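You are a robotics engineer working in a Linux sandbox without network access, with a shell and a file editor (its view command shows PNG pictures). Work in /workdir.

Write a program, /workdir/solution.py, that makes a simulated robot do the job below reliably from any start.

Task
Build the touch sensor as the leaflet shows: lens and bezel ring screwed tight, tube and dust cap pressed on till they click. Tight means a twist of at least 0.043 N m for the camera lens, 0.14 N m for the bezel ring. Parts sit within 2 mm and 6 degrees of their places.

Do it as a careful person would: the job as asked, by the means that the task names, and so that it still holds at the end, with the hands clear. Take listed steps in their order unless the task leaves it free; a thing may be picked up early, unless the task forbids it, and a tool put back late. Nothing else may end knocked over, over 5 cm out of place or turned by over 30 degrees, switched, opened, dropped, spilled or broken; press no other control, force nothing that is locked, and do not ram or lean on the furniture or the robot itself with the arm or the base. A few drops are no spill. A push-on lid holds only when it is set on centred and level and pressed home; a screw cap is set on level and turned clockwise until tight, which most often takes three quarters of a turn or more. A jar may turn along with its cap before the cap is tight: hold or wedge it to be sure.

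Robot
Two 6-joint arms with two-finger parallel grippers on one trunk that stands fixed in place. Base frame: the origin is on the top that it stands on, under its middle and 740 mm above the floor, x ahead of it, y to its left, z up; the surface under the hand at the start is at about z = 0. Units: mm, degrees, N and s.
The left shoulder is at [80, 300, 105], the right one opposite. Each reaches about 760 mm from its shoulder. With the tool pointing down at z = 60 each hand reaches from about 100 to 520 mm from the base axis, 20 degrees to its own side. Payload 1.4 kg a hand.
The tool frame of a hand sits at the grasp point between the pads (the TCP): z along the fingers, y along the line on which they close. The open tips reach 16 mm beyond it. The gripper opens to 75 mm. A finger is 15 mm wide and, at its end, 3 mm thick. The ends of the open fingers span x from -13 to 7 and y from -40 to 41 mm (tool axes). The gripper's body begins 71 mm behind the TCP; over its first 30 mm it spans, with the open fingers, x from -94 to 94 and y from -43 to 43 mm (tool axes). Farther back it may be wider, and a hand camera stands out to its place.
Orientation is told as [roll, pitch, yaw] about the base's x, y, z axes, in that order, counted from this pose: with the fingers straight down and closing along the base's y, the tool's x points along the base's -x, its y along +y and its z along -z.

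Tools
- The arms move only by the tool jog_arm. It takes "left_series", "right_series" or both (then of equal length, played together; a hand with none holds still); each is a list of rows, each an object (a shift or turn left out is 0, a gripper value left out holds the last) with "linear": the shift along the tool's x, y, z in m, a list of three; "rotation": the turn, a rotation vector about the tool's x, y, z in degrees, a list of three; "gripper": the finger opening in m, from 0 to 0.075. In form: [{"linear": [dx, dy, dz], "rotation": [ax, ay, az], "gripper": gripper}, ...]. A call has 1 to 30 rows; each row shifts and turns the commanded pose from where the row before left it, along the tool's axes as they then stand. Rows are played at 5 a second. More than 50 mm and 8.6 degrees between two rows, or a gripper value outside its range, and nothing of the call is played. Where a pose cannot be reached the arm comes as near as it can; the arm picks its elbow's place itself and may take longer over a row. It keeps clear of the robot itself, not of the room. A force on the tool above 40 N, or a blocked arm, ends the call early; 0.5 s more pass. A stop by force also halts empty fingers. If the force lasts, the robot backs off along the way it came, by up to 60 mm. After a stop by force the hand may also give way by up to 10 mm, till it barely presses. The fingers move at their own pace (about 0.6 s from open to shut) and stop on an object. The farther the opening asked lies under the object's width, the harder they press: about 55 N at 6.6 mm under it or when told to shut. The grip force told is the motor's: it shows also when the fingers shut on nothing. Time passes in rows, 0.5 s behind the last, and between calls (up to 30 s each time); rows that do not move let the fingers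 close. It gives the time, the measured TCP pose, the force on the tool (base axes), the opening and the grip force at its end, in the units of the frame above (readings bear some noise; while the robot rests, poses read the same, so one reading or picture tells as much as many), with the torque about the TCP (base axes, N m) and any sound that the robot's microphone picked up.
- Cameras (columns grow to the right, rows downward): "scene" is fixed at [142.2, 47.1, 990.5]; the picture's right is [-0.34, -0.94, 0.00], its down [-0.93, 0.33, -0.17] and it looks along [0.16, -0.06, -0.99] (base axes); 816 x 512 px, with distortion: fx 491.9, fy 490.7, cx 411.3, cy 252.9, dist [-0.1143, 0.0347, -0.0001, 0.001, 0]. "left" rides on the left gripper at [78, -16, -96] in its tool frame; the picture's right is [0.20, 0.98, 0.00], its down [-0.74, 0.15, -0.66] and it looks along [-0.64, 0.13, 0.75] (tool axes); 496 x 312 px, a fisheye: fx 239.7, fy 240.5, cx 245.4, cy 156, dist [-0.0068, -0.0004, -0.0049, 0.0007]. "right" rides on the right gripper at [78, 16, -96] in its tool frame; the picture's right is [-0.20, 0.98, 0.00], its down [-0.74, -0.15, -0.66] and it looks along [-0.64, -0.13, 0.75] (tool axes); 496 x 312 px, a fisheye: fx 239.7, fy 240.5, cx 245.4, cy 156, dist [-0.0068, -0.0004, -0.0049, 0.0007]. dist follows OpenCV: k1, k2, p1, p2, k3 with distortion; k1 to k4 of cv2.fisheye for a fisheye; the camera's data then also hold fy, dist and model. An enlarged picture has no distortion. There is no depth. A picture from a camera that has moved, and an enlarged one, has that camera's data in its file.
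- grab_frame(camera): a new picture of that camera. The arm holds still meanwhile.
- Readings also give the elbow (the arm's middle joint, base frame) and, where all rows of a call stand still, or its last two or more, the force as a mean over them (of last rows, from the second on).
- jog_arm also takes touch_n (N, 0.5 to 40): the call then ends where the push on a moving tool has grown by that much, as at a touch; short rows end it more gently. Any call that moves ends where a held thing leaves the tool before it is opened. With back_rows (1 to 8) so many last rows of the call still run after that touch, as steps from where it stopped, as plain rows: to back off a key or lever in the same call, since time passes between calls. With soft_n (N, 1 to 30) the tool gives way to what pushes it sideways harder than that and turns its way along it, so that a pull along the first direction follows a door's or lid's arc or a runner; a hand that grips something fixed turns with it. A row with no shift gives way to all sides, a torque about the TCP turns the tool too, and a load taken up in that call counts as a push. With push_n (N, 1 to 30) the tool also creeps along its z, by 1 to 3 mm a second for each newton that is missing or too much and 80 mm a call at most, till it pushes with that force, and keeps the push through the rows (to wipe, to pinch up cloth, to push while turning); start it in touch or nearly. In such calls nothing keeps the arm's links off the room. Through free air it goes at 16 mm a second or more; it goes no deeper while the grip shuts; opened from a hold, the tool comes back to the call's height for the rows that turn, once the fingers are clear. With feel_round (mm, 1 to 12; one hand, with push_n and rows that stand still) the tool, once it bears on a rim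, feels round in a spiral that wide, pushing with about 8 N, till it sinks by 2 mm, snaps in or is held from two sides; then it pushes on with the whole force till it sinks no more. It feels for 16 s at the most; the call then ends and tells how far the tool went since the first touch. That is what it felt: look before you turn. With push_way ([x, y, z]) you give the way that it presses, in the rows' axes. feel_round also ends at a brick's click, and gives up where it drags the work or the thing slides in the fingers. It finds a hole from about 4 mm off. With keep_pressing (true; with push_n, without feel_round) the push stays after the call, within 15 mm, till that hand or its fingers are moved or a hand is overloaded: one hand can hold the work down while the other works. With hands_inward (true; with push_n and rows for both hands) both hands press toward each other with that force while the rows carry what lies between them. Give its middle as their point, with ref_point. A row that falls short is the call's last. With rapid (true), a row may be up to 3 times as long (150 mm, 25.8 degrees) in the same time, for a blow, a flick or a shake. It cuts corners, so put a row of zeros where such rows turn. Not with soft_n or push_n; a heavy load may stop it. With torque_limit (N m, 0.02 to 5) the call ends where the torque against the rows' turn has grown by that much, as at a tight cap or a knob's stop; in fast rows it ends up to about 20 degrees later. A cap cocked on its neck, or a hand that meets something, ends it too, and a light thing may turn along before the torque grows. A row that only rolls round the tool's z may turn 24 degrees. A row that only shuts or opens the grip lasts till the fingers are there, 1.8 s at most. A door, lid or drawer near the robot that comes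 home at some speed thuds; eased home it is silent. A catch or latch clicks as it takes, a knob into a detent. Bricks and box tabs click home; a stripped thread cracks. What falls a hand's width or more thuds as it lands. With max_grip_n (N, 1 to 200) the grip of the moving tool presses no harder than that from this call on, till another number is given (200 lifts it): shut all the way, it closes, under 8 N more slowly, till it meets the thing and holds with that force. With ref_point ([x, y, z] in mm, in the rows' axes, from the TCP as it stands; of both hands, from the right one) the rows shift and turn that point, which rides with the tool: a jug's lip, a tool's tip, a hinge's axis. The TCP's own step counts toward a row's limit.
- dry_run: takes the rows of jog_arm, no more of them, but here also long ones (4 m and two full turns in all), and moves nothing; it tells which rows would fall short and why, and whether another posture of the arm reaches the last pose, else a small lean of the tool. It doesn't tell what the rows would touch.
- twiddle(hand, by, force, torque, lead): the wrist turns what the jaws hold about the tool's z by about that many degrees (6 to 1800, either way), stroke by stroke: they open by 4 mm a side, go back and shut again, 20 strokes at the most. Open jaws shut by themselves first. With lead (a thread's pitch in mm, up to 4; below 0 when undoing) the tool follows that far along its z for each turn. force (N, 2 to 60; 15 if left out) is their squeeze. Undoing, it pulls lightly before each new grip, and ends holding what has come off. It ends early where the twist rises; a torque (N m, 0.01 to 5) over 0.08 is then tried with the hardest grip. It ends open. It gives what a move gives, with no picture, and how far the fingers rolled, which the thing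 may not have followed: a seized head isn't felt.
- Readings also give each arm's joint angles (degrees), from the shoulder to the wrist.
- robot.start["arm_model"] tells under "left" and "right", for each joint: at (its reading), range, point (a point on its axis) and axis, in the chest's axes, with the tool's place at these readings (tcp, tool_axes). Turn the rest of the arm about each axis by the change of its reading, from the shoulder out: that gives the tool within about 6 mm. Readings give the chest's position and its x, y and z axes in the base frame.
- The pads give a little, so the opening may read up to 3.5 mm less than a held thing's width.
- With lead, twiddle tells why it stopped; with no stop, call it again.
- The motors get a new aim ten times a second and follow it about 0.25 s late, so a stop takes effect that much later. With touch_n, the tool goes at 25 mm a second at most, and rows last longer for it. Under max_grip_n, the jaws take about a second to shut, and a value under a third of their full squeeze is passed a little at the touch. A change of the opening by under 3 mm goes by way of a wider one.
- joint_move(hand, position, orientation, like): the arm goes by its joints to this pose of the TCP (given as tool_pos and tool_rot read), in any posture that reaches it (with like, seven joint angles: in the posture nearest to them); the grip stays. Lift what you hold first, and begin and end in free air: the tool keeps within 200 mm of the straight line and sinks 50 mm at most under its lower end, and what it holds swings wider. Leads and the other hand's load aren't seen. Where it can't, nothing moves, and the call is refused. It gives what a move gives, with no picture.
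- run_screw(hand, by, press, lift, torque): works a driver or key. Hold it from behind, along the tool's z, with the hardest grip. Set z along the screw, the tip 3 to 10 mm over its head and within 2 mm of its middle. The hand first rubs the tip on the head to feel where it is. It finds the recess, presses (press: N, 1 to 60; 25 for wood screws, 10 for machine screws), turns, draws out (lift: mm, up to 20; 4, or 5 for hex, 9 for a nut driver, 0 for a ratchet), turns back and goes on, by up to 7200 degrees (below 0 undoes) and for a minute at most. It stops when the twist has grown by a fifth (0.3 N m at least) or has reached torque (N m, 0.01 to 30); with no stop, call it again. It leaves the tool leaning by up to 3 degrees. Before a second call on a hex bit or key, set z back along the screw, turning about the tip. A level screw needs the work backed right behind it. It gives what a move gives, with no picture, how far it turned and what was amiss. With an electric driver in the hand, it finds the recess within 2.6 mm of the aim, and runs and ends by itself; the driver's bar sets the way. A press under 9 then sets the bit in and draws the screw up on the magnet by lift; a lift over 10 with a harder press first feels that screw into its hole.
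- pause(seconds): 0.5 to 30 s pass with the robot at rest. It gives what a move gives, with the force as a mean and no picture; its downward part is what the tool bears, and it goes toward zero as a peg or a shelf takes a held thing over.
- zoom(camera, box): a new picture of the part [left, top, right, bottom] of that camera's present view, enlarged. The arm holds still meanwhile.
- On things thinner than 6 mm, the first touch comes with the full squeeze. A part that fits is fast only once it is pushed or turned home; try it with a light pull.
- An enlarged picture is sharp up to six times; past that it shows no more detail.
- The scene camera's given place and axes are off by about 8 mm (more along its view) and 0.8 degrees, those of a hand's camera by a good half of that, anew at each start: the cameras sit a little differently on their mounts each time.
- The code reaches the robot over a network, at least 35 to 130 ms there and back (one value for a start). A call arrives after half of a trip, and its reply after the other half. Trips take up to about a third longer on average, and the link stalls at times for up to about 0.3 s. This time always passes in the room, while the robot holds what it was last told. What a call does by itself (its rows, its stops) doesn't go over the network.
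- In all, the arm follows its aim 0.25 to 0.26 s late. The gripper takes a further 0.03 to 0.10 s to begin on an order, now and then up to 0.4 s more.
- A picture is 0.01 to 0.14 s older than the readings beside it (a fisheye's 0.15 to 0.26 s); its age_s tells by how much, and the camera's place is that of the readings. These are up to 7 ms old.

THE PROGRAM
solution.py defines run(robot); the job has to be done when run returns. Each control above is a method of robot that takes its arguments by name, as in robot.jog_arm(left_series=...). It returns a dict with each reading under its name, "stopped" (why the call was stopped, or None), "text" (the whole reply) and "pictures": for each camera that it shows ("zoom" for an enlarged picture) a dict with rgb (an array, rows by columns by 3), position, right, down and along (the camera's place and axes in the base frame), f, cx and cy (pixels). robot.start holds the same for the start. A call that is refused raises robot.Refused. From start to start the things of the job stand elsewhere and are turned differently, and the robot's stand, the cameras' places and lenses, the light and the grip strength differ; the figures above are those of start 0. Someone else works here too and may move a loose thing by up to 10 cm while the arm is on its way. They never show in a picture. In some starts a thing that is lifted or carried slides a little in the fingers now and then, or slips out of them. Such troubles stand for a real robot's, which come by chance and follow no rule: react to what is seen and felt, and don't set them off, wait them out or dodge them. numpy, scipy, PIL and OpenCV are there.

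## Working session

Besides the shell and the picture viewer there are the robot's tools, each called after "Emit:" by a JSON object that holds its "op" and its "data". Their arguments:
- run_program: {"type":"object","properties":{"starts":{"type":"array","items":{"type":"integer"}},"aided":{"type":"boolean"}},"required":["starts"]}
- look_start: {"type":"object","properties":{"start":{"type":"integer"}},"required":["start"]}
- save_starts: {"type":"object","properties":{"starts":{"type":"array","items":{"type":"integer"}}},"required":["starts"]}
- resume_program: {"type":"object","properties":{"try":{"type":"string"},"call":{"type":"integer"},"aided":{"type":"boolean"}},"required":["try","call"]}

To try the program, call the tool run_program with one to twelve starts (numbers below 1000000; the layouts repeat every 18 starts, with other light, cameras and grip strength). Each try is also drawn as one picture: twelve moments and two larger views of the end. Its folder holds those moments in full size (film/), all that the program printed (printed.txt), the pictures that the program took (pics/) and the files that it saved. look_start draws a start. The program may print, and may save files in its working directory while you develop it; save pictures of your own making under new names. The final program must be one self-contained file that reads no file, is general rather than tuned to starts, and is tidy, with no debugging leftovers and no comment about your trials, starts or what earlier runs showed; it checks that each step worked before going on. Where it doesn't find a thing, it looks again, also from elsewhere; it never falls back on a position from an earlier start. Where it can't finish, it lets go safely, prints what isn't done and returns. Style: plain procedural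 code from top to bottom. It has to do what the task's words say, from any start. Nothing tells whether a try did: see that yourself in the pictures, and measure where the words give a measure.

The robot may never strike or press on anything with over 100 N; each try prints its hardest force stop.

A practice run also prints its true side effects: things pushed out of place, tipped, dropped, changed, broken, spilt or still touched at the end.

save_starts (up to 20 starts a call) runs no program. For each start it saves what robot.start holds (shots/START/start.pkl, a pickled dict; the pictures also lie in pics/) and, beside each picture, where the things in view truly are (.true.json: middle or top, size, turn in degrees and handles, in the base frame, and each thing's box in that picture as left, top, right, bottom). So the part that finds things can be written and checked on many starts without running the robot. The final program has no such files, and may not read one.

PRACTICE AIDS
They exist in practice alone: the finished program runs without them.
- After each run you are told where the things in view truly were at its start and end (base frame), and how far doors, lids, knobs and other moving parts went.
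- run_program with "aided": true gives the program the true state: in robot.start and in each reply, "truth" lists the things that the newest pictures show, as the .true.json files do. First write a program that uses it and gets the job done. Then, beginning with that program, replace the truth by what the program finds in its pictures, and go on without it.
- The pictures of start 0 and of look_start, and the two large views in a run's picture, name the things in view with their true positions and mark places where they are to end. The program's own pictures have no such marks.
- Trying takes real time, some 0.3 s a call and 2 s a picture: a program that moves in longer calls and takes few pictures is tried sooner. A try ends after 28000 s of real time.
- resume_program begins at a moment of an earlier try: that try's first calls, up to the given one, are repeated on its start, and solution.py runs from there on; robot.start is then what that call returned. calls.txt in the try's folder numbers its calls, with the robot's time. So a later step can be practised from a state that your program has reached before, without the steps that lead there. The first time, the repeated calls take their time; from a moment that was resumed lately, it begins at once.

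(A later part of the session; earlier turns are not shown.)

```bash
cd /workdir; cat src/a_base.py src/b_arm.py
```

```text
"""Builds the touch sensor on its foot, part by part, guided by the cameras.

Lengths are in mm, angles in degrees, forces in N. A pose is a 4 x 4 matrix in the base frame.
"""
from types import SimpleNamespace

import cv2
import numpy as np

HANDS = ('left', 'right')
bot = SimpleNamespace()


class Trouble(Exception):
    """A step did not work out."""


# ---------------------------------------------------------------- poses

def turn(vector):
    """Rotation matrix of a rotation vector."""
    return cv2.Rodrigues(np.radians(np.asarray(vector, float)))[0]


def turn_vector(matrix):
    """Rotation vector of a rotation matrix."""
    skew = np.array([matrix[2, 1] - matrix[1, 2], matrix[0, 2] - matrix[2, 0], matrix[1, 0] - matrix[0, 1]]) / 2
    sine, cosine = np.linalg.norm(skew), (np.trace(matrix) - 1) / 2
    if sine < 1e-6 and cosine < 0:
        return np.degrees(cv2.Rodrigues(np.ascontiguousarray(matrix))[0].ravel())
    return np.degrees(skew * np.arctan2(sine, cosine) / max(sine, 1e-12))


def frame(position=(0, 0, 0), axes=np.eye(3)):
    pose = np.eye(4)
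    pose[:3, :3], pose[:3, 3] = axes, position
    return pose


def upright(position, yaw=0.0):
    return frame(position, turn([0, 0, yaw]))


def inverse(pose):
    return frame(-pose[:3, :3].T @ pose[:3, 3], pose[:3, :3].T)


def carry(pose, points):
    return np.asarray(points, float) @ pose[:3, :3].T + pose[:3, 3]


def nudged(pose, step):
    """The pose shifted by step[:3] and turned about its own origin by step[3:]."""
    return frame(pose[:3, 3] + step[:3], turn(step[3:]) @ pose[:3, :3])


def gap_between(start, goal):
    """The step that nudges start to goal."""
    return np.r_[goal[:3, 3] - start[:3, 3], turn_vector(goal[:3, :3] @ start[:3, :3].T)]


def squared_up(columns):
    u, _, vt = np.linalg.svd(np.array(columns, float).T)
    return u @ vt


def wrap(angle, period=360):
    return (angle + period / 2) % period - period / 2


def heading(vector):
    return np.degrees(np.arctan2(vector[1], vector[0]))


def along(angle):
    return np.array([np.cos(np.radians(angle)), np.sin(np.radians(angle)), 0])


def tilt_of(pose):
    return np.degrees(np.arccos(np.clip(pose[2, 2], -1, 1)))


def apart(a, b):
    return np.hypot(a[0] - b[0], a[1] - b[1])


# ---------------------------------------------------------------- arms

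DOWN = np.diag([-1.0, 1.0, -1.0])
JOINTS = [0, 1, 3, 4, 5, 6]
STIFFNESS = np.radians([80, 80, 80, 10, 10, 10])        # N m a degree
FRICTION = np.array([0.33, 1.0, 0.62, 0.55, 0.55, 0.55])   # degrees by which a sliding joint trails
SAG = np.array([0, -0.2, -0.1, 0, 0, 0])
STILL = {'linear': [0, 0, 0]}


def ask(control, **arguments):
    reply = getattr(bot.robot, control)(**arguments)
    if 'left_tool_pos' in reply:
        bot.reply = reply
    return reply


def new_arm(hand, start):
    told, chest = start['arm_model'][hand], np.array(start['chest position'])
    axes = np.array(told['axis'])[JOINTS]
    arm = SimpleNamespace(hand=hand, side=1 if hand == 'left' else -1,
                          at=np.array(told['at'])[JOINTS], limits=np.array(told['range'])[JOINTS],
                          points=np.array(told['point'])[JOINTS] + chest,
                          axes=axes / np.linalg.norm(axes, axis=1)[:, None],
                          tool=frame(told['tcp'] + chest, squared_up(told['tool_axes'])),
                          errors=np.zeros(14), sightings=[], in_step=False, held=None, opening=75)
    arm.base = arm.points[0]
    arm.aim = joints(arm)
    arm.told_mount = inverse(read_pose(arm)) @ camera_pose(start['pictures'][hand])
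    arm.mount = arm.told_mount
    return arm


def camera_pose(picture):
    return frame(picture['position'], squared_up([picture['right'], picture['down'], picture['along']]))


def read_pose(arm):
    roll, pitch, yaw = bot.reply[arm.hand + '_tool_rot']
    axes = turn([0, 0, yaw]) @ turn([0, pitch, 0]) @ turn([roll, 0, 0]) @ DOWN
    return frame(bot.reply[arm.hand + '_tool_pos'], axes)


def chain(arm, q):
    """Tool pose as the motors tell it, and its change with each joint (mm and degrees a degree)."""
    axes, shift = np.eye(3), np.zeros(3)
    spins, hubs = np.zeros((6, 3)), np.zeros((6, 3))
    for j in range(6):
        spins[j], hubs[j] = axes @ arm.axes[j], axes @ arm.points[j] + shift
        axes = axes @ turn(arm.axes[j] * (q[j] - arm.at[j]))
        shift = hubs[j] - axes @ arm.points[j]
    pose = frame(shift, axes) @ arm.tool
    return pose, np.vstack([np.radians(np.cross(spins, pose[:3, 3] - hubs)).T, spins.T])


def bending(q):
    """How far the shoulder and the elbow give under the arm's weight, by the unit of their two errors."""
    upper, fore = np.sin(np.radians(q[1])), np.sin(np.radians(q[1] + q[2]))
    return np.array([[0, upper + fore - 1.3, 0, 0, 0, 0], [0, 0, fore - 0.9, 0, 0, 0]]).T


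def true_chain(arm, q):
    """As chain, but with the errors of this arm that the pictures have brought out."""
    pose, rates = chain(arm, q + arm.errors[:6] + bending(q) @ arm.errors[12:])
    tool = pose @ frame(arm.errors[6:9], turn(arm.errors[9:12]))
    return tool, rates_at(rates, tool[:3, 3] - pose[:3, 3])


def rates_at(rates, lever):
    return np.vstack([rates[:3] + np.radians(np.cross(rates[3:].T, lever)).T, rates[3:]])


def solve(arm, goal, q=None, model=true_chain):
    """Joint angles for a tool pose, or None where there are none."""
    if q is None:
        azimuth = heading(goal[:3, 3] - arm.base)
        twist = wrap(heading(goal[:3, 1]) - 90 - azimuth)
        q = [azimuth * arm.axes[0, 2], 25, 80, 75, 90, twist * np.sign(arm.axes[5, 2])]
    q, weight = np.array(q, float), np.array([1, 1, 1, 3, 3, 3])
    for _ in range(40):
        pose, rates = model(arm, q)
        miss, rates = gap_between(pose, goal) * weight, rates * weight[:, None]
        if np.abs(miss).max() < 2e-3:
            return q
        step = np.linalg.solve(rates.T @ rates + 1e-3 * np.eye(6), rates.T @ miss)
        q += step * min(1, 20 / np.abs(step).max())
    return None


def allowed(arm, q, margin=2.0):
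    return q is not None and np.all(q > arm.limits[:, 0] + margin) and np.all(q < arm.limits[:, 1] - margin)


def joints(arm, pose=None):
    rough = np.array(bot.reply[arm.hand + '_joint angles'])[JOINTS]
    fine = solve(arm, read_pose(arm) if pose is None else pose, rough, chain)
    return rough if fine is None else fine


def tool_pose(arm):
    return true_chain(arm, joints(arm))[0]


def grip_width(arm):
    return bot.reply[arm.hand + '_grip_width']


def rows_through(arm, path):
    """Rows of jog_arm that lead the motors' aim through these joint angles, and the angles after each."""
    rows, stations, last = [], [], arm.aim
    for q in path:
        step = gap_between(chain(arm, last)[0], chain(arm, q)[0])
        parts = int(max(np.linalg.norm(step[:3]) / 45, np.linalg.norm(step[3:]) / 8)) + 1
        for between in np.linspace(last, q, parts + 1)[1:]:
            step = inverse(chain(arm, last)[0]) @ chain(arm, between)[0]
            rows.append({'linear': (step[:3, 3] / 1000).tolist(), 'rotation': turn_vector(step[:3, :3]).tolist()})
            stations.append(between)
            last = between
    return rows, stations


def fell_short(reply):
    return any('out of reach' in key or 'fall short' in key for key in reply)


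def play(arm, path, opening=None, rest=0, **options):
    """Leads the motors' aim through joint angles. Tells whether the whole way was played."""
    rows, stations = rows_through(arm, list(path) + [path[-1]] * rest)
    if opening is not None:
        arm.opening = opening
        rows[0]['gripper'] = opening / 1000
    for first in range(0, len(rows), 30):
        reply = ask('jog_arm', **{arm.hand + '_series': rows[first:first + 30]}, **options)
        if reply['stopped'] or fell_short(reply):
            lose_step(arm)
            return False
        arm.aim = stations[first:first + 30][-1]
    return True


def lose_step(arm):
    arm.aim, arm.in_step = joints(arm), False


def regain_step(arm):
    """In free air, sets the motors' aim to a known pose again."""
    if arm.in_step:
        return
    hand, q = arm.hand, joints(arm)
    try:
        ask('joint_move', hand=hand, position=bot.reply[hand + '_tool_pos'],
            orientation=bot.reply[hand + '_tool_rot'], like=bot.reply[hand + '_joint angles'])
        arm.aim, arm.in_step = q, True
    except bot.robot.Refused:
        pass


def set_fingers(arm, opening, squeeze=None):
    arm.opening = opening
    limit = {} if squeeze is None else {'max_grip_n': squeeze}
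    ask('jog_arm', **{arm.hand + '_series': [{'gripper': opening / 1000}]}, **limit)


def with_lead(start, path):
    """The path with each joint's aim so far ahead as its friction will make it trail."""
    led, way, last = [], np.zeros(6), start
    for q in path:
        way = np.clip(way + (q - last) / 0.15, -1, 1)
        led.append(q + SAG + way * FRICTION)
        last = q
    return led


def eased(count):
    return (1 - np.cos(np.pi * np.arange(1, count + 1) / count)) / 2


def glide(arm, goal, pace=20, rest=1, **options):
    """Moves the tool along a straight line."""
    q = start = joints(arm)
    here = true_chain(arm, q)[0]
    step, path = gap_between(here, goal), []
    count = int(1.5 * max(np.linalg.norm(step[:3]) / pace, np.linalg.norm(step[3:]) / 8)) + 1
    for share in eased(count):
        q = solve(arm, nudged(here, step * share), q)
        if not allowed(arm, q, 0):
            raise Trouble('a pose is out of reach')
        path.append(q)
    return play(arm, with_lead(start, path), rest=rest, **options)


def bearing(arm, goal, point, force):
    """The motors' aim that holds the tool at goal with a force on a point."""
    q = solve(arm, goal, joints(arm))
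    if q is None:
        raise Trouble('a pose is out of reach')
    rates = rates_at(true_chain(arm, q)[1], point - goal[:3, 3])
    return q + SAG + np.degrees(rates[:3].T @ force) / 1000 / STIFFNESS


def ramp(arm, aim, rows, **options):
    return play(arm, np.linspace(arm.aim, aim, rows + 1)[1:], **options)


def settle(arm, goal, tip=(0, 0, 0), sideways=0.4, vertical=1.0, angular=0.6, tries=14):
    """Works the joints against their friction till a point of the tool is where the goal pose has it."""
    tip, push, last = frame(tip), np.zeros(6), None
    slack = np.array([sideways, sideways, vertical, angular, angular, angular])
    for _ in range(tries):
        q = joints(arm)
        pose, rates = true_chain(arm, q)
        miss = gap_between(pose @ tip, goal @ tip) / slack
        if max(np.hypot(*miss[:2]), np.abs(miss[2:]).max()) < 1:
            return True
        rates = rates_at(rates, pose[:3, :3] @ tip[:3, 3]) / slack[:, None]
        step = np.linalg.solve(rates.T @ rates + np.eye(6), rates.T @ miss)
        if last is not None:
            stuck = (np.abs(step) > 0.1) & (step * last > 0) & (np.abs(step) > 0.7 * np.abs(last))
            push = np.where(step * last > 0, push + 0.1 * stuck * np.sign(step), 0)
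        last = step
        if not play(arm, [q + step + SAG + FRICTION * np.clip(step / 0.06, -1, 1) + push]):
            break
    return False


def hand_pose(position, yaw):
    """Fingers down; at yaw 0 the camera looks along the base's x."""
    return frame(position, turn([0, 0, yaw]) @ DOWN)


def leaning(arm, pose, lean, about=None):
    """The tool pose swung about a point, so that the fingers point outward from the arm's base."""
    about = pose[:3, 3] if about is None else about
    swing = turn(-lean * along(heading(about - arm.base) + 90))
    return frame(about + swing @ (pose[:3, 3] - about), swing @ pose[:3, :3])


def reachable(arm, pose, leans=range(0, 61, 4), about=None):
    """Joint angles for the pose, leaning it as little as needed."""
    for lean in leans:
        q = solve(arm, leaning(arm, pose, lean, about))
        if allowed(arm, q):
            return q
    return None
```

```bash
cd /workdir; cat src/c_fit.py src/d_shapes.py src/e_look.py
```

```text
# ---------------------------------------------------------------- fitting a shape's edges to pictures

RAY_STEPS = np.r_[np.arange(0.7, 10, 0.7), np.arange(10, 100, 2.0)].astype(np.float32)


def edge_field(rgb, blur):
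    """Products of the picture's slopes, from which the strength of an edge in any direction follows."""
    tone = rgb.astype(np.float32)
    tone = cv2.GaussianBlur(3 * tone - 2 * tone.mean(2, keepdims=True), (0, 0), blur)
    level = cv2.blur(cv2.dilate(rgb.mean(2, dtype=np.float32), np.ones((int(4 * blur + 5),) * 2)), (3, 3)) + 12
    gx, gy = (cv2.Sobel(tone, cv2.CV_32F, a, 1 - a) * (blur / 6 / level[..., None]) for a in (1, 0))
    return np.dstack([(gx * gx).mean(2), (2 * gx * gy).mean(2), (gy * gy).mean(2)])


def make_view(picture, pose):
    return SimpleNamespace(rgb=picture['rgb'], pose=pose, f=picture['f'],
                           centre=np.array([picture['cx'], picture['cy']]),
                           sharp=edge_field(picture['rgb'], 1.0), soft=edge_field(picture['rgb'], 3.0))


def project(view, points):
    local = (points - view.pose[:3, 3]) @ view.pose[:3, :3]
    return view.f * local[..., :2] / np.maximum(local[..., 2:], 1) + view.centre


def in_picture(view, pixels):
    height, width = view.rgb.shape[:2]
    return (pixels.min(-1) > 3) & (pixels[..., 0] < width - 4) & (pixels[..., 1] < height - 4)


def sample(image, pixels):
    flat = pixels.reshape(-1, 2).astype(np.float32)
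    grid = np.pad(flat, ((0, 1024 - len(flat) % 1024), (0, 0))).reshape(-1, 1024, 2)
    values = cv2.remap(image, grid, None, cv2.INTER_LINEAR).reshape((-1,) + image.shape[2:])
    return values[:len(flat)].reshape(pixels.shape[:-1] + image.shape[2:])


def edge_strength(field, pixels, normals):
    g, nx, ny = sample(field, pixels), normals[..., 0], normals[..., 1]
    return np.sqrt(np.maximum(0, g[..., 0] * nx ** 2 + g[..., 1] * (nx * ny) + g[..., 2] * ny ** 2))


def saturate(strength):
    return strength / (strength + 0.03)


def pixels_and_normals(view, points, tangents):
    pixels = project(view, points)
    run = project(view, points + 0.05 * tangents) - pixels
    run /= np.linalg.norm(run, axis=-1, keepdims=True) + 1e-12
    return pixels, np.stack([run[..., 1], -run[..., 0]], -1)


def outline(shape, eye, spacing):
    """Points and tangents on a shape's edges, in its own frame.

    rings: (radius, z, x); lines: two ends; walls: (radius, z0, z1, x), the two sides of a cylinder seen from eye.
    """
    points, tangents = [], []
    for radius, z, x in shape.get('rings', ()):
        angle = np.linspace(0, 2 * np.pi, max(12, int(2 * np.pi * radius / spacing)), endpoint=False)
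        points.append(np.c_[x + radius * np.cos(angle), radius * np.sin(angle), z + 0 * angle])
        tangents.append(np.c_[-np.sin(angle), np.cos(angle), 0 * angle])
    lines = list(shape.get('lines', ()))
    for radius, z0, z1, x in shape.get('walls', ()):
        spread = np.degrees(np.arccos(min(1, radius / (apart(eye, (x, 0)) + 1e-9))))
        for side in (spread, -spread):
            foot = radius * along(heading(eye - (x, 0, 0)) + side)
            lines.append((foot + (x, 0, z0), foot + (x, 0, z1)))
    for a, b in np.array(lines, float):
        length = np.linalg.norm(b - a)
        count = max(2, int(length / spacing))
        points.append(a + (np.arange(count)[:, None] + 0.5) / count * (b - a))
        tangents.append(np.tile((b - a) / length, (count, 1)))
    return np.vstack(points), np.vstack(tangents)


def inside(shape, points, margin):
    """Which points lie in a shape's solids.

    tubes: (inner, outer, z0, z1, x); boxes: (half x, half y, z0, z1); fingers: their opening.
    """
    x, y, z = points[..., 0], points[..., 1], points[..., 2]
    hit, radial = np.zeros(x.shape, bool), np.hypot(x, y)
    for inner, outer, z0, z1, x0 in shape.get('tubes', ()):
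        r = np.hypot(x - x0, y) if x0 else radial
        hit |= (r > (inner - margin if inner else -1)) & (r < outer + margin) & (z > z0 - margin) & (z < z1 + margin)
    for half_x, half_y, z0, z1 in shape.get('boxes', ()):
        hit |= (np.abs(x) < half_x + margin) & (np.abs(y) < half_y + margin) & (z > z0 - margin) & (z < z1 + margin)
    if 'fingers' in shape:
        out, back = np.abs(y) - shape['fingers'] / 2, 16 - z
        hit |= ((out > -margin) & (out < np.maximum(3 + 0.2 * back, 0.45 * back - 5) + margin) & (back > -margin)
                & (x < 5.3 + margin) & (x > -5.5 - 0.92 * back - margin))
        hit |= (x < 5.3) & (z < -45 - 0.6 * np.maximum(x + 50, 0))
    return hit


def visible_edges(view, shape, pose, screens=(), spacing=1.2):
    """The part of the outline that neither the shape itself nor one of the screens (shape, pose) hides."""
    eye = carry(inverse(pose), view.pose[:3, 3])
    points, tangents = outline(shape, eye, spacing)
    for other, place, margin in [(shape, pose, -0.2)] + [(*screen, 1.0) for screen in screens]:
        into = inverse(place) @ pose
        starts = carry(into, points).astype(np.float32)
        rays = (carry(into, eye) - starts).astype(np.float32)
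        rays /= np.linalg.norm(rays, axis=1, keepdims=True)
        steps = RAY_STEPS if margin < 0 else RAY_STEPS[3:]
        free = ~inside(other, starts[:, None] + steps[:, None] * rays[:, None], margin).any(1)
        points, tangents = points[free], tangents[free]
    return points, tangents


def match_edges(view, points, tangents, reach):
    """For each point the nearby edge: its offset along the normal, its weight, and the normal."""
    pixels, normals = pixels_and_normals(view, points, tangents)
    offsets = np.arange(-reach - 1, reach + 1.5)
    profile = edge_strength(view.sharp, pixels[:, None] + offsets[:, None] * normals[:, None], normals[:, None])
    middle = profile[:, 1:-1]
    peaks = (middle >= profile[:, :-2]) & (middle > profile[:, 2:])
    merit = peaks * np.sqrt(middle) * np.exp(-(offsets[1:-1] / reach) ** 2)
    rows, best = np.arange(len(pixels)), merit.argmax(1) + 1
    before, peak, after = profile[rows, best - 1], profile[rows, best], profile[rows, best + 1]
    found = (merit.max(1) > 0) & in_picture(view, pixels)
    offset = offsets[best] + 0.5 * (before - after) / np.minimum(before - 2 * peak + after, -1e-9)
    return np.where(found, offset, 0), found * saturate(peak) ** 2, normals


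def pixel_rates(view, points, normals, origin):
    """How far each point moves along its normal with a step of the pose."""
    local = (points - view.pose[:3, 3]) @ view.pose[:3, :3]
    depth = local[:, 2:]
    shift = view.f / depth * np.c_[normals, -(normals * local[:, :2]).sum(1, keepdims=True) / depth]
    shift = shift @ view.pose[:3, :3].T
    return np.c_[shift, np.radians(np.cross(points - origin, shift))]


def refine(views, shape, pose, expected, doubt, screens=(), reaches=(10, 8, 6, 4, 3, 3, 2, 2)):
    """Pulls a shape's pose onto the edges in the views. doubt: how far it may lie from the expected pose."""
    stiffness = 1 / np.array(doubt, float) ** 2
    for index, reach in enumerate(reaches):
        if index % 5 == 0:
            edges = [visible_edges(view, shape, pose, screens) for view in views]
        rates, offsets, weights = [], [], []
        for view, (points, tangents) in zip(views, edges):
            points = carry(pose, points)
            offset, weight, normals = match_edges(view, points, tangents @ pose[:3, :3].T, reach)
            rates.append(pixel_rates(view, points, normals, pose[:3, 3]))
            offsets.append(offset)
            weights.append(weight)
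        rates, offsets, weights = np.vstack(rates), np.concatenate(offsets), np.concatenate(weights)
        pull, step = stiffness * gap_between(pose, expected), np.zeros(6)
        for _ in range(4):
            trust = weights / (reach * (1 + ((offsets - rates @ step) / (0.25 * reach)) ** 2)) ** 2
            step = np.linalg.solve(rates.T @ (rates * trust[:, None]) + np.diag(stiffness),
                                   rates.T @ (trust * offsets) + pull)
        pose = nudged(pose, step)
    shown = sum(in_picture(view, project(view, carry(pose, points))).sum() for view, (points, _) in zip(views, edges))
    agreement = (np.sqrt(weights) / (1 + (offsets - rates @ step) ** 2)).sum() / max(shown, 30)
    return pose, agreement


def rough_places(view, shape, pose, span, depth, screens=(), count=3):
    """The best few places of a shape within span across the line of sight and within depth along it."""
    points, tangents = visible_edges(view, shape, pose, screens)
    stride = len(points) // 250 + 1
    points, tangents = carry(pose, points[::stride]), tangents[::stride] @ pose[:3, :3].T
    if not len(points):
        return []
    normals = pixels_and_normals(view, points, tangents)[1]
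    sight = points.mean(0) - view.pose[:3, 3]
    distance = np.linalg.norm(sight)
    pitch = max(4 * distance / view.f, span / 22)
    across = np.arange(-int(span / pitch), int(span / pitch) + 1) * pitch
    slides = np.stack(np.meshgrid(across, across), -1)
    places = []
    for further in np.linspace(-depth, depth, 2 * int(np.ceil(depth / 6)) + 1):
        shift = sight / distance * further
        pixels = project(view, points + shift)
        scale = view.f / (distance + further)
        merit = saturate(edge_strength(view.soft, pixels + slides[:, :, None] * scale, normals)).mean(-1)
        tops = np.argwhere(merit == cv2.dilate(merit, np.ones((3, 3))))
        places += [(merit[i, j], shift + view.pose[:3, :2] @ slides[i, j]) for i, j in tops]
    places.sort(key=lambda place: -place[0])
    return [frame(pose[:3, 3] + shift, pose[:3, :3]) for _, shift in places[:count]]


def fit(views, shape, expected, span, depth, swing, screens=(), yaws=(0,), count=3):
    """Finds a shape near its expected pose. Gives the pose and how well its edges agree (0 to 1)."""
    doubt = [max(span, depth)] * 3 + [swing, swing, swing + 2]
    best = expected, 0.0
    for yaw in yaws:
        turned = expected @ upright((0, 0, 0), yaw)
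        for start in rough_places(views[0], shape, turned, span, depth, screens, count):
            best = max(best, refine(views, shape, start, turned, doubt, screens), key=lambda found: found[1])
    return best


# ---------------------------------------------------------------- the parts

def polygon(corners, z):
    return [((*corners[i - 1], z), (*corners[i], z)) for i in range(len(corners))]


def rectangle(half_x, half_y, z, x=0, y=0):
    return polygon([(x + half_x * a, y + half_y * b) for a, b in ((1, 1), (-1, 1), (-1, -1), (1, -1))], z)


def lathe(rings, walls, tubes):
    return dict(rings=[(*ring, 0) for ring in rings], walls=[(*wall, 0) for wall in walls],
                tubes=[(*tube, 0) for tube in tubes])


def finger_edges(opening, eye):
    lines = []
    for side in (1, -1):
        edges = [((5, 3.08, 14), (5.09, 7.53, -11.5)), ((5.31, 9.44, -16.5), (5.23, 16.18, -32.5)),
                 ((5, 0, 15.5), (5, 2.2, 16.05))]
        if side * eye[1] < opening / 2 - 2:
            edges += [((5, 0, 15.5), (-3.9, 0, 15.9)), ((-8.75, -0.29, 12.5), (-31.42, 0.73, -12.5))]
        lines += list((np.array(edges) + (0, opening / 2, 0)) * (1, side, 1))
    return dict(lines=lines)


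SHAPES = {
    'foot': dict(
        lines=rectangle(51.74, 41.7, 11.47) + rectangle(51.88, 41.7, 1.2),
        rings=[(21.35, 12, 0), (21.1, 16.6, 0), (20.19, 17.8, 0), (3.64, 12, 36.18), (4, 17.8, 13.04),
               (4, 17.8, -13.04), (4, 21.6, 13.04), (4, 21.6, -13.04), (1.48, 30, 13.04), (0.81, 30, -13.04)],
        walls=[(2.55, 23, 27.5, 13.04), (1.87, 23, 27.5, -13.04), (4, 18.5, 21.5, 13.04), (4, 18.5, 21.5, -13.04)],
        boxes=[(51.74, 41.7, 1.2, 11.47)],
        tubes=[(0, 21.1, 2, 16.6, 0), (0, 20.19, 2, 17.8, 0), (0, 4, 2, 21.6, 13.04), (0, 4, 2, 21.6, -13.04),
               (0, 2.55, 2, 28.5, 13.04), (0, 1.87, 2, 28.5, -13.04)]),
    'board': dict(
        lines=[line for z in (0, 2.15) for line in polygon(
            [(x * s, y * s) for s in (1, -1) for x, y in ((18.25, -6), (18.25, 6), (15.55, 10), (-15.55, 10))], z)]
        + rectangle(7.3, 7.94, 15.5) + rectangle(7.4, 7.85, 2.15)
        + [((x, y, 8), (x, y, 15)) for x in (7.3, -7.3) for y in (7.94, -7.94)]
        + rectangle(3.05, 2.3, 3.14, 12.06, -6.93) + rectangle(2.76, 1.77, 3, -12.27, 6.74),
        rings=[(2.95, 2.15, 13.09), (2.24, 2.15, -13.09), (5.34, 14.42, 0)],
        boxes=[(18.25, 6, 0, 2.15), (15.55, 10, 0, 2.15), (7.3, 7.85, 0, 14.1)], tubes=[(6.6, 7.3, 0, 15.5, 0)]),
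    'lens': lathe([(10.03, 7.7), (10.03, 18.57), (7.02, 20), (5.96, 20)], [(10.03, 8.5, 18), (5.04, 1.5, 7)],
                  [(0, 10.03, 7.7, 18.57), (0, 7, 8, 20), (0, 5.04, 1, 8)]),
    'tube': lathe([(24.4, 0.6), (23.5, 48), (22.2, 48), (24.3, 47.15), (21.25, 47), (21.25, 0.6)],
                  [(24.4, 1, 36), (24.77, 39, 45)], [(22.2, 23.5, 0, 48), (21.25, 24.3, 0.6, 47)]),
    'ring': lathe([(24.47, 13.75), (24.47, 5.3), (19.17, 13.75), (13.98, 8.75), (13.98, 0.55)], [(24.47, 6, 13)],
                  [(19.17, 24.47, 5.3, 13.75), (18.4, 20, 5, 12.5), (13.98, 19.8, 0.55, 8.75), (15, 21, 1.2, 8.4)]),
    'disc': lathe([(17.92, 13.1), (17.92, 1.05)], [(17.92, 2, 12)], [(0, 17.92, 1.05, 13.1)]),
    'dome': lathe([(21.39, 0.15), (21.39, 8.72), (20.5, 10), (15.96, 10)], [(21.39, 1, 8)],
                  [(0, 21.39, 0.15, 8.72), (0, 20.5, 0, 10), (0, 15.8, 0, 14), (0, 13.5, 0, 17), (0, 10, 0, 19.5)]),
    'bezel': lathe([(28.47, 0.33), (28.47, 25.35), (24.94, 32.86), (23.87, 34), (16.82, 34)],
                   [(28.47, 1, 22), (24.94, 27, 32)],
                   [(24.9, 28.47, 0.33, 25.35), (22, 24.94, 20, 32.86), (16.82, 23.87, 31, 34)]),
    'cap': lathe([(27.92, 0.23), (27.92, 19.34), (26.48, 21)], [(27.92, 1, 19)],
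                 [(0, 27.92, 0.23, 19.34), (0, 26.48, 2, 21)]),
}
ORDER = ['board', 'lens', 'tube', 'ring', 'disc', 'dome', 'bezel', 'cap']
# Height of a part's underside over the foot's: where it first meets the build, and where it belongs.
ENTRY = dict(board=30, lens=38, tube=18, ring=60, disc=69, dome=78, bezel=69, cap=86.5)
SEAT = dict(board=22, lens=30.8, tube=12, ring=55, disc=64, dome=71.9, bezel=52.6, cap=78.5)
HEIGHT = dict(foot=30, board=16, lens=20, tube=48, ring=14, disc=14, dome=22, bezel=34, cap=21)
RADIUS = dict(foot=67, board=20, lens=10, tube=24.5, ring=24.5, disc=18, dome=21.5, bezel=28.5, cap=28)


def lifted(shape, rise):
    lifts = dict(rings=(0, rise, 0), walls=(0, rise, rise, 0), tubes=(0, 0, rise, rise, 0),
                 boxes=(0, 0, rise, rise), lines=(0, 0, rise))
    return {kind: [np.add(item, lifts[kind]) for item in items] for kind, items in shape.items()}


def stack_shape(names):
    """The foot with these parts in their places."""
    shape = {kind: list(items) for kind, items in SHAPES['foot'].items()}
    for name in names:
        for kind, items in lifted(SHAPES[name], SEAT[name]).items():
            shape[kind] += items
    return shape


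# ---------------------------------------------------------------- looking with a hand's camera

def hand_view(arm, middle, radius):
    """An enlarged picture round a point, with the camera's pose and the tool's as they were then."""
    lens = bot.robot.start['pictures'][arm.hand]
    height, width = lens['rgb'].shape[:2]
    local = carry(inverse(tool_pose(arm) @ arm.mount), middle)
    off_axis = np.hypot(*local[:2]) + 1e-9
    u, v = np.array([lens['cx'], lens['cy']]) + lens['f'] * np.arctan2(off_axis, local[2]) * local[:2] / off_axis
    half = max(26, lens['f'] * np.arctan(radius / np.linalg.norm(local)))
    u, v = np.clip(u, 20, width - 20), np.clip(v, 20, height - 20)
    box = [max(0, u - half), max(0, v - half), min(width, u + half), min(height, v + half)]
    picture = ask('zoom', camera=arm.hand, box=[int(side) for side in box])['pictures']['zoom']
    q = joints(arm, camera_pose(picture) @ inverse(arm.told_mount))
    tool = true_chain(arm, q)[0]
    view = make_view(picture, tool @ arm.mount)
    view.q, view.tool, view.fingers = q, tool, (dict(fingers=grip_width(arm)), tool)
    return view


def find_mount(arm):
    """Measures where the camera sits relative to the fingertips."""
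    shifts = []
    for opening in (50, 62, 75):
        set_fingers(arm, opening)
        view = hand_view(arm, tool_pose(arm)[:3, 3], opening / 2 + 22)
        view.pose = arm.told_mount
        shape = finger_edges(opening, view.pose[:3, 3])
        starts = rough_places(view, shape, frame(), 12, 12, count=6)
        pose, _ = max((refine([view], shape, start, frame(), [6, 6, 6, 0.2, 0.2, 0.2]) for start in starts),
                      key=lambda found: found[1])
        shifts.append(gap_between(frame(), pose))
    arm.mount = inverse(nudged(frame(), np.median(shifts, axis=0))) @ arm.told_mount
    return np.array(shifts)


ERROR_DOUBT = np.array([1, 2, 2, 2.5, 2.5, 2.5, 3, 3, 3, 1, 1, 1, 0.7, 0.7])


def note_sighting(arm, view, pose, label, doubt):
    """Keeps the sight of a thing that stands on the table. Sights with one label are of one unmoved thing."""
    arm.sightings.append((view.q, inverse(view.tool) @ pose, label, np.array(doubt, float)))


def learn_errors(arm):
    """Finds the arm's errors that best put all sighted things level on the table and each in one place."""
    labels = sorted({label for _, _, label, _ in arm.sightings})
    for _ in range(3):
        normal = np.diag(np.r_[1 / ERROR_DOUBT ** 2, np.full(3 * len(labels), 1e-9)])
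        right, firsts = np.r_[-arm.errors / ERROR_DOUBT ** 2, np.zeros(3 * len(labels))], {}
        for q, in_tool, label, doubt in arm.sightings:
            tool, rates = true_chain(arm, q)
            pose, axes, slot = tool @ in_tool, tool[:3, :3], 14 + 3 * labels.index(label)
            rates = np.hstack([rates, np.kron(np.eye(2), axes), rates @ bending(q), np.zeros((6, 3 * len(labels)))])
            rates = rates_at(rates, pose[:3, 3] - tool[:3, 3])
            rates[[0, 1, 5], [slot, slot + 1, slot + 2]] = -1
            first = firsts.setdefault(label, upright((*pose[:2, 3], 0), heading(pose[:3, 0])))
            miss = gap_between(pose, first)
            if doubt[5] > 30:
                miss[3:] = np.degrees(np.cross(pose[:3, 2], (0, 0, 1)))
            normal += rates.T @ (rates / doubt[:, None] ** 2)
            right += rates.T @ (miss / doubt ** 2)
        arm.errors = arm.errors + np.linalg.solve(normal, right)[:14]
```

```bash
cd /workdir; cat ex.py; echo ------; cat ex2.py; echo ------; cat ex3.py; echo -----; cat solution.py
```

```text
from dv import *
sol.SEAT=SEAT=dict(board=21.1,lens=29.6,tube=10.2,ring=53.3,disc=61.8,dome=69.8,bezel=49,cap=73)
ENTRY=dict(board=29.5,lens=36.5,tube=16.7,ring=58.2,disc=66.8,dome=75.8,bezel=66.8,cap=83)
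GR=dict(board=(6,15.5),lens=(10.5,20),tube=(26,49),ring=(7,49),disc=(7.5,36),dome=(3,43),bezel=(11,57),cap=(7,56),foot=(11.5,43))
ORDER=['board','lens','tube','ring','disc','dome','bezel','cap']
def look(arm,name,exp,span,depth,tag,swing=3,screens=()):
    v=hand_view(arm,carry(exp,(0,0,HEIGHT[name]/2)),RADIUS[name]*1.1+HEIGHT[name]*.2+span)
    pose,ag=fit([v],SHAPES[name],exp,span,depth,swing,[v.fingers,*screens],yaws=(-3,3) if name in('foot','board') and span>10 else (0,))
    keep(tag,v,name=name,pose=pose,hand=arm.hand)
    log(tag,name,gap_between(exp,pose),round(ag,2))
    return v,pose
def setup():
    for h in HANDS:
        arm=bot.arms[h]
        hop(arm,hand_pose((260,300*arm.side,120),0));find_mount(arm);park(arm)
    for h in HANDS:
        arm=bot.arms[h]
        for i,(tw,z) in enumerate(((0,100),(-70,90),(70,90))):
            c=true_pose('foot')[:3,3];az=heading(c-arm.base)
            hop(arm,hand_pose((c[0],c[1],z),az+tw),z=100)
            v,pose=look(arm,'foot',true_pose('foot'),28,20,f'cal{i}')
            note_sighting(arm,v,pose,f'foot{c[0]}',[1,1,1,.4,.4,.4])
        learn_errors(arm);park(arm)
def park(arm): hop(arm,hand_pose((200,420*arm.side,130),40*arm.side),z=135 if len(getattr(bot,'done',()))>2 else 110)
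def pick(arm,name,twist=0,yaw0=None):
    tip,w=GR[name];pose=true_pose(name)
    while True:
        c=pose[:3,3];yaw=heading(c-arm.base)+twist if yaw0 is None else yaw0
        if name=='board': yaw+=wrap(heading(pose[:3,0])-yaw,180)
        set_fingers(arm,75)
        hop(arm,hand_pose((c[0],c[1],max(HEIGHT[name]+55,85)),yaw),z=135 if len(bot.done)>2 else 100)
        if apart(true_pose(name)[:3,3],c)<5: break
        pose=true_pose(name);log('moved')
    v,pose=look(arm,name,pose,28,15,'far')
    set_fingers(arm,min(75,w+22))
    def goal(z):
        y=yaw+wrap(heading(pose[:3,0])-yaw,180) if name=='board' else yaw
        return hand_pose((*pose[:2,3],pose[2,3]+z+16),y)
    glide(arm,goal(HEIGHT[name]+8),rest=2)
    if apart(true_pose(name)[:3,3],c)>5: log('moved late');return pick(arm,name,twist)
    v,pose=look(arm,name,pose,8,6,'near')
    glide(arm,goal(tip+2),pace=10)
    v,pose=look(arm,name,pose,5,4,'at')
    settle(arm,goal(tip),(0,0,15),sideways=.8,tries=8)
    set_fingers(arm,0,200);show(arm,'closed')
    held=inverse(tool_pose(arm))@pose
    g=tool_pose(arm);glide(arm,nudged(g,np.array([0,0,25,0,0,0])),rest=2)
    v,pose=look(arm,name,tool_pose(arm)@held,4,4,'held',8);held=inverse(v.tool)@pose
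    log('held',name,held[:3,3],turn_vector(held[:3,:3]@DOWN))
    return held
def both(arm,name,held,foot,span,tag):
    tool=tool_pose(arm);part=tool@held;top=max([HEIGHT['foot']]+[SEAT[n]+HEIGHT[n] for n in bot.done])
    v1=hand_view(arm,carry(part,(0,0,0)),RADIUS[name]+18+HEIGHT[name]*.3)
    p,a1=fit([v1],SHAPES[name],v1.tool@held,3,3,3,[v1.fingers,(stack_shape(bot.done),foot)],count=2);held=inverse(v1.tool)@p
    v2=hand_view(arm,carry(foot,(0,0,top*.4)),72+span)
    f,a2=fit([v2,v1],stack_shape(bot.done),foot,span,span,1.5,[v1.fingers,(SHAPES[name],p)],yaws=(-3,3) if span>10 else (0,))
    keep(tag+'1',v1,name=name,pose=p,foot=f,hand=arm.hand,done=list(bot.done));keep(tag+'2',v2,name=name,pose=p,foot=f,hand=arm.hand,done=list(bot.done))
    rel=inverse(f)@p;log(tag,name,'rel',rel[:3,3],turn_vector(rel[:3,:3]),'ag',round(a1,2),round(a2,2),'foot moved',gap_between(foot,f),'held',held[:3,3])
    return held,f
def target(arm,name,held,foot,z,yaw):
    """tool pose that puts the part on the foot's axis"""
    if name=='board': return foot@frame((0,0,z))@inverse(held)
    g=foot@frame((0,0,z))@inverse(held);d=wrap(yaw-(heading(g[:3,1])-90))
    return foot@upright((0,0,z),d)@inverse(held)
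def tstr(name):
    t=truth(name);f=truth('foot')
    return (np.array(t['centre'])-f['centre'])[:2],t['foot_top_z'],t['yaw'],t['tilt'],f['yaw'] if t and f else None
def place(arm,name,held,twist=0):
    foot=true_pose('foot');top=max([HEIGHT['foot']]+[SEAT[n]+HEIGHT[n] for n in bot.done]);yaw=heading(foot[:3,3]-arm.base)+twist
    g=target(arm,name,held,foot,top+18,yaw)
    hop(arm,g,z=max(105,g[2,3]))
    if apart(true_pose('foot')[:3,3],foot[:3,3])>5: log('foot moved');return place(arm,name,held,twist)
    held,foot=both(arm,name,held,foot,24,'high')
    tip=held[:3,3]
    stops={'tube':(53,38),'bezel':(83,)}.get(name,())
    for z in stops:
        g=target(arm,name,held,foot,z,yaw);glide(arm,g,pace=8);settle(arm,g,tip,.8,2,1)
        held,foot=both(arm,name,held,foot,4,'mid')
    z=ENTRY[name]+3.5
    glide(arm,target(arm,name,held,foot,z+2,yaw),pace=8)
    held,foot=both(arm,name,held,foot,4,'low')
    for k in range(2):
        q=joints(arm);r=rates_at(true_chain(arm,q)[1],(tool_pose(arm)@held)[:3,3]-tool_pose(arm)[:3,3])[:,1]
        g=nudged(target(arm,name,held,foot,ENTRY[name]-.5,yaw),np.r_[r[:3]/r[2]*4,0,0,0])
        ok=settle(arm,g,held[:3,3]);log('settled',ok)
        if k==0: held,foot=both(arm,name,held,foot,2,'set')
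    q=joints(arm);aim=q+SAG;aim[1]+=FRICTION[1]+6.5/abs(r[2])
    rel=lambda:(inverse(foot)@tool_pose(arm)@held)[:3,3]
    log('hover',rel())
    play(arm,[q+SAG,q+SAG+(0,FRICTION[1],0,0,0,0),(q+SAG+(0,FRICTION[1],0,0,0,0)+aim)/2,aim]);log('sunk',rel(),tstr(name),notes()[1:])
    seat=max(SEAT[name],ENTRY[name]-10) if name!='lens' else 33
    g=target(arm,name,held,foot,seat,yaw)
    for F in (2,6)+((10,14,18,22,26,30) if name in('tube','cap') else ()):
        ramp(arm,bearing(arm,g,(g@held)[:3,3],np.array([0,0,-F])),3);log('F',F,rel(),bot.reply[arm.hand+'_wrist_force'],tstr(name),notes()[1:])
    ramp(arm,bearing(arm,tool_pose(arm),(g@held)[:3,3],np.array([0,0,-3])),4)
    held,foot=both(arm,name,held,foot,3,'in')
    if name in('lens','bezel'):
        for k in range(4):
            ask('twiddle',hand=arm.hand,by=360,lead=1 if name=='lens' else 2,**(dict(torque=.06) if name=='lens' else dict(torque=.2,force=25)));show(arm,'twiddle');log(tstr(name),truth('foot'),rel())
            if 'twist' in bot.reply['text'] and k>0: break
        lose_step(arm)
    else:
        ramp(arm,joints(arm)+SAG,2)
    set_fingers(arm,min(75,GR[name][1]+14))
    g=tool_pose(arm);glide(arm,nudged(g,np.array([0,0,HEIGHT[name]-GR[name][0]+10,0,0,0])),pace=10)
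    set_fingers(arm,75)
    bot.done.append(name);top=SEAT[name]+HEIGHT[name]
    v=hand_view(arm,carry(foot,(0,0,top*.45)),78);keep('after2',v,name=name,foot=foot,hand=arm.hand,done=list(bot.done))
    v=hand_view(arm,carry(foot,(0,0,top-10)),38);keep('after1',v,name=name,foot=foot,hand=arm.hand,done=list(bot.done))
    log('DONE',name,tstr(name))
------
from ex import *
import ex
SEAT.update(board=22-1.8,lens=30-1.8,tube=10.2,ring=55-1.8,disc=63.5-1.8,dome=71.5-1.8,bezel=51-1.8,cap=75-1.8)
ENTRY.update(board=28.2,lens=36.2,tube=16.4,ring=58.2,disc=67.2,dome=75.5,bezel=67.2,cap=83)
class Lost(Exception): pass
def chk(arm):
    if grip_width(arm)<8: raise Lost()
def toff(name):
    t=truth(name);f=truth('foot')
    if not t or not f: return None
    return turn([0,0,-f['yaw']])@np.r_[(np.array(t['centre'])-f['centre'])[:2],0]+(0,0,t['centre'][2]-HEIGHT[name]/2),t['yaw'],t['tilt'],f['centre'][:2],f['yaw']
def side(arm,tag):
    """far low views by this arm"""
    c=true_pose('foot')[:3,3];d=apart(c,arm.base);az=heading(c-arm.base)
    for da in (0,):
        a=az-45*arm.side*(-1 if d<330 else 0);p=arm.base+max(200,d-190)*along(a);p[2]=105
        y=heading(c-p);g=hand_pose(p,y);g=frame(p,turn(-22*along(y+90))@g[:3,:3])
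        if not allowed(arm,solve(arm,g)): log('side unreachable');continue
        hop(arm,g,z=130);ask('pause',seconds=1)
        f=true_pose('foot');top=max([30]+[SEAT[n]+HEIGHT[n] for n in bot.done])
        v=hand_view(arm,carry(f,(0,0,top*.45)),95)
        f,ag=fit([v],stack_shape(bot.done),f,35,25,3,[v.fingers],yaws=(-3,3));log('side',ag)
        v=hand_view(arm,carry(f,(0,0,top*.4)),68);keep('side2',v,name=tag,foot=f,hand=arm.hand,done=list(bot.done))
        v=hand_view(arm,carry(f,(0,0,max(20,top-20))),36);keep('side1',v,name=tag,foot=f,hand=arm.hand,done=list(bot.done))
def place(arm,name,held,twist=0):
    foot=true_pose('foot');top=max([HEIGHT['foot']]+[SEAT[n]+HEIGHT[n] for n in bot.done]);yaw=heading(foot[:3,3]-arm.base)+twist
    g=target(arm,name,held,foot,top+18,yaw)
    hop(arm,g,z=max(105,g[2,3]));chk(arm)
    if apart(true_pose('foot')[:3,3],foot[:3,3])>5: log('foot moved');return place(arm,name,held,twist)
    held,foot=both(arm,name,held,foot,26,'high')
    tip=held[:3,3]
    for z in {'tube':(53,38),'bezel':(90,)}.get(name,()):
        g=target(arm,name,held,foot,z,yaw);glide(arm,g,pace=8);settle(arm,g,tip,.8,2,1);chk(arm)
        held,foot=both(arm,name,held,foot,4,'mid')
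    rel=lambda:(inverse(foot)@tool_pose(arm)@held)[:3,3]
    glide(arm,target(arm,name,held,foot,ENTRY[name]+7,yaw),pace=8);chk(arm)
    held,foot=both(arm,name,held,foot,4,'low');log('  truth',toff(name))
    for attempt in range(3):
        off=np.zeros(3)
        if attempt: 
            glide(arm,nudged(tool_pose(arm),np.array([0,0,7.,0,0,0])),pace=4);regain_step(arm);held,foot=both(arm,name,held,foot,4,'again')
            off=rel()-toff(name)[0];log('off',off)
        g=target(arm,name,held,foot@frame(off),ENTRY[name]+3,yaw);ok=settle(arm,g,held[:3,3]);chk(arm)
        held,foot=both(arm,name,held,foot,2,'set');log('settled',ok,'truth',toff(name))
        r=ask('jog_arm',**{arm.hand+'_series':[STILL]*3},push_n=8 if name not in('tube','cap') else 25,feel_round=4);lose_step(arm);show(arm,'felt');log('  rel',rel(),'truth',toff(name));chk(arm)
        held,foot=both(arm,name,held,foot,3,'in')
        if toff(name)[0][2]<ENTRY[name]+1.8-1.5 or (name=='lens' and np.hypot(*toff(name)[0][:2])<1.2): break
    if name in('lens','bezel'):
        for k in range(4):
            r=ask('twiddle',hand=arm.hand,by=360 if k else 180,lead=1 if name=='lens' else 2,**(dict(torque=.06) if name=='lens' else dict(torque=.2,force=25)));show(arm,'twiddle');log(toff(name),rel())
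            if 'twist' in (r['stopped'] or '') and k>0 or 'nothing' in (r['stopped'] or ''): break
        lose_step(arm)
    else:
        ramp(arm,joints(arm)+SAG,2)
    set_fingers(arm,min(75,GR[name][1]+14))
    g=tool_pose(arm);glide(arm,nudged(g,np.array([0,0,HEIGHT[name]-GR[name][0]+10,0,0,0])),pace=10)
    set_fingers(arm,75);regain_step(arm)
    bot.done.append(name);top=SEAT[name]+HEIGHT[name]
    for tw in (0,-60,60):
        if tw: hop(arm,hand_pose((*foot[:2,3],top+30),yaw+tw),z=top+30)
        v=hand_view(arm,carry(foot,(0,0,top*.45)),78);keep('after2',v,name=name,foot=foot,hand=arm.hand,done=list(bot.done))
        v=hand_view(arm,carry(foot,(0,0,top-10)),40);keep('after1',v,name=name,foot=foot,hand=arm.hand,done=list(bot.done))
    log('DONE',name,toff(name),truth(name)['foot_top_z'])
------
from dv import *
def restore(robot,run):
    robot.start.setdefault('arm_model',pickle.load(open('/workdir/shots/12/start.pkl','rb'))['arm_model'])
    s0=pickle.load(open('/workdir/shots/12/start.pkl','rb'))
    bot.robot=Light(robot);bot.reply=s0;bot.arms={h:new_arm(h,s0) for h in HANDS};bot.reply=robot.start
    robot.start.setdefault('pictures',{}).update(s0['pictures'])
    for d in loadall(f'/workdir/runs/{run}/views.pkl'):
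        if d['tag'].startswith('cal'):
            arm=bot.arms[d['hand']];v=fat(d['view']);arm.mount=inverse(v.tool)@v.pose
            p,_=fit([v],SHAPES['foot'],d['pose']@frame((0,0,-1.8)),3,3,2,[v.fingers]);note_sighting(arm,v,p,'foot',[1,1,1,.4,.4,.4])
    for arm in bot.arms.values(): learn_errors(arm);lose_step(arm)
-----
import sys; sys.path.insert(0,'/workdir')
from ex3 import *
def run(robot):
    restore(robot,'011_start12');arm=bot.arms['left']
    name='lens' if robot.start['t']<600 else 'bezel';done=ORDER[:ORDER.index(name)+1];tipz=dict(lens=11,bezel=12)[name]
    set_fingers(arm,75 if name=='bezel' else 40);glide(arm,nudged(tool_pose(arm),np.array([0,0,30.,0,0,0])),pace=10);regain_step(arm)
    foot=true_pose('foot');az=heading(foot[:3,3]-arm.base)
    def see(span):
        v=hand_view(arm,carry(foot,(0,0,30)),72+span);f,ag=fit([v],stack_shape(done),foot,span,span,1.5,[v.fingers],yaws=(-3,3));log('foot',f[:3,3],ag);return f
    def goal(tw,dz=0): return frame(carry(foot,(0,0,SEAT[name]+tipz+16+dz)),foot[:3,:3]@turn([0,0,az+tw-heading(foot[:3,0])])@DOWN)
    def st(tag):
        r=bot.reply;t=truth(name);f=truth('foot');lag=arm.aim-joints(arm)
        log(tag,r['t'],'yaw',round(heading(tool_pose(arm)[:3,1])-90,1),t and (t['yaw'],t['centre'][2]),f and (f['yaw'],f['centre'][:2]),'lag',lag,'Tz',r['left_torque'][2],'F',r['left_wrist_force'],r['left_gripper_force'],(r['stopped'] or '')[:60],[l for l in notes() if 'heard' in l])
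    hop(arm,goal(90,30),z=0);foot=see(25)
    for F,lim in ((10,.06),(10,None),(20,None),(40,None),(200,None)) if name=='lens' else ((15,.2),(10,None),(20,None),(40,None)):
        glide(arm,goal(90,0),pace=10);foot=see(6);settle(arm,goal(90),(0,0,12),.7,1.5,1,8)
        set_fingers(arm,0,F);st(f'== grip {F}')
        if lim:
            glide(arm,goal(0),torque_limit=lim);st('a')
            if arm.in_step: glide(arm,goal(-90),torque_limit=lim);st('b')
        else:
            tw=90
            for k in range(7):
                tw-=(1.5,1.5,1.5,2,2,3,4)[k];q=solve(arm,goal(tw),joints(arm));ramp(arm,q+SAG,3);st('s')
        set_fingers(arm,75 if name=='bezel' else 34,200);regain_step(arm);glide(arm,goal(0,3));st('open')
```

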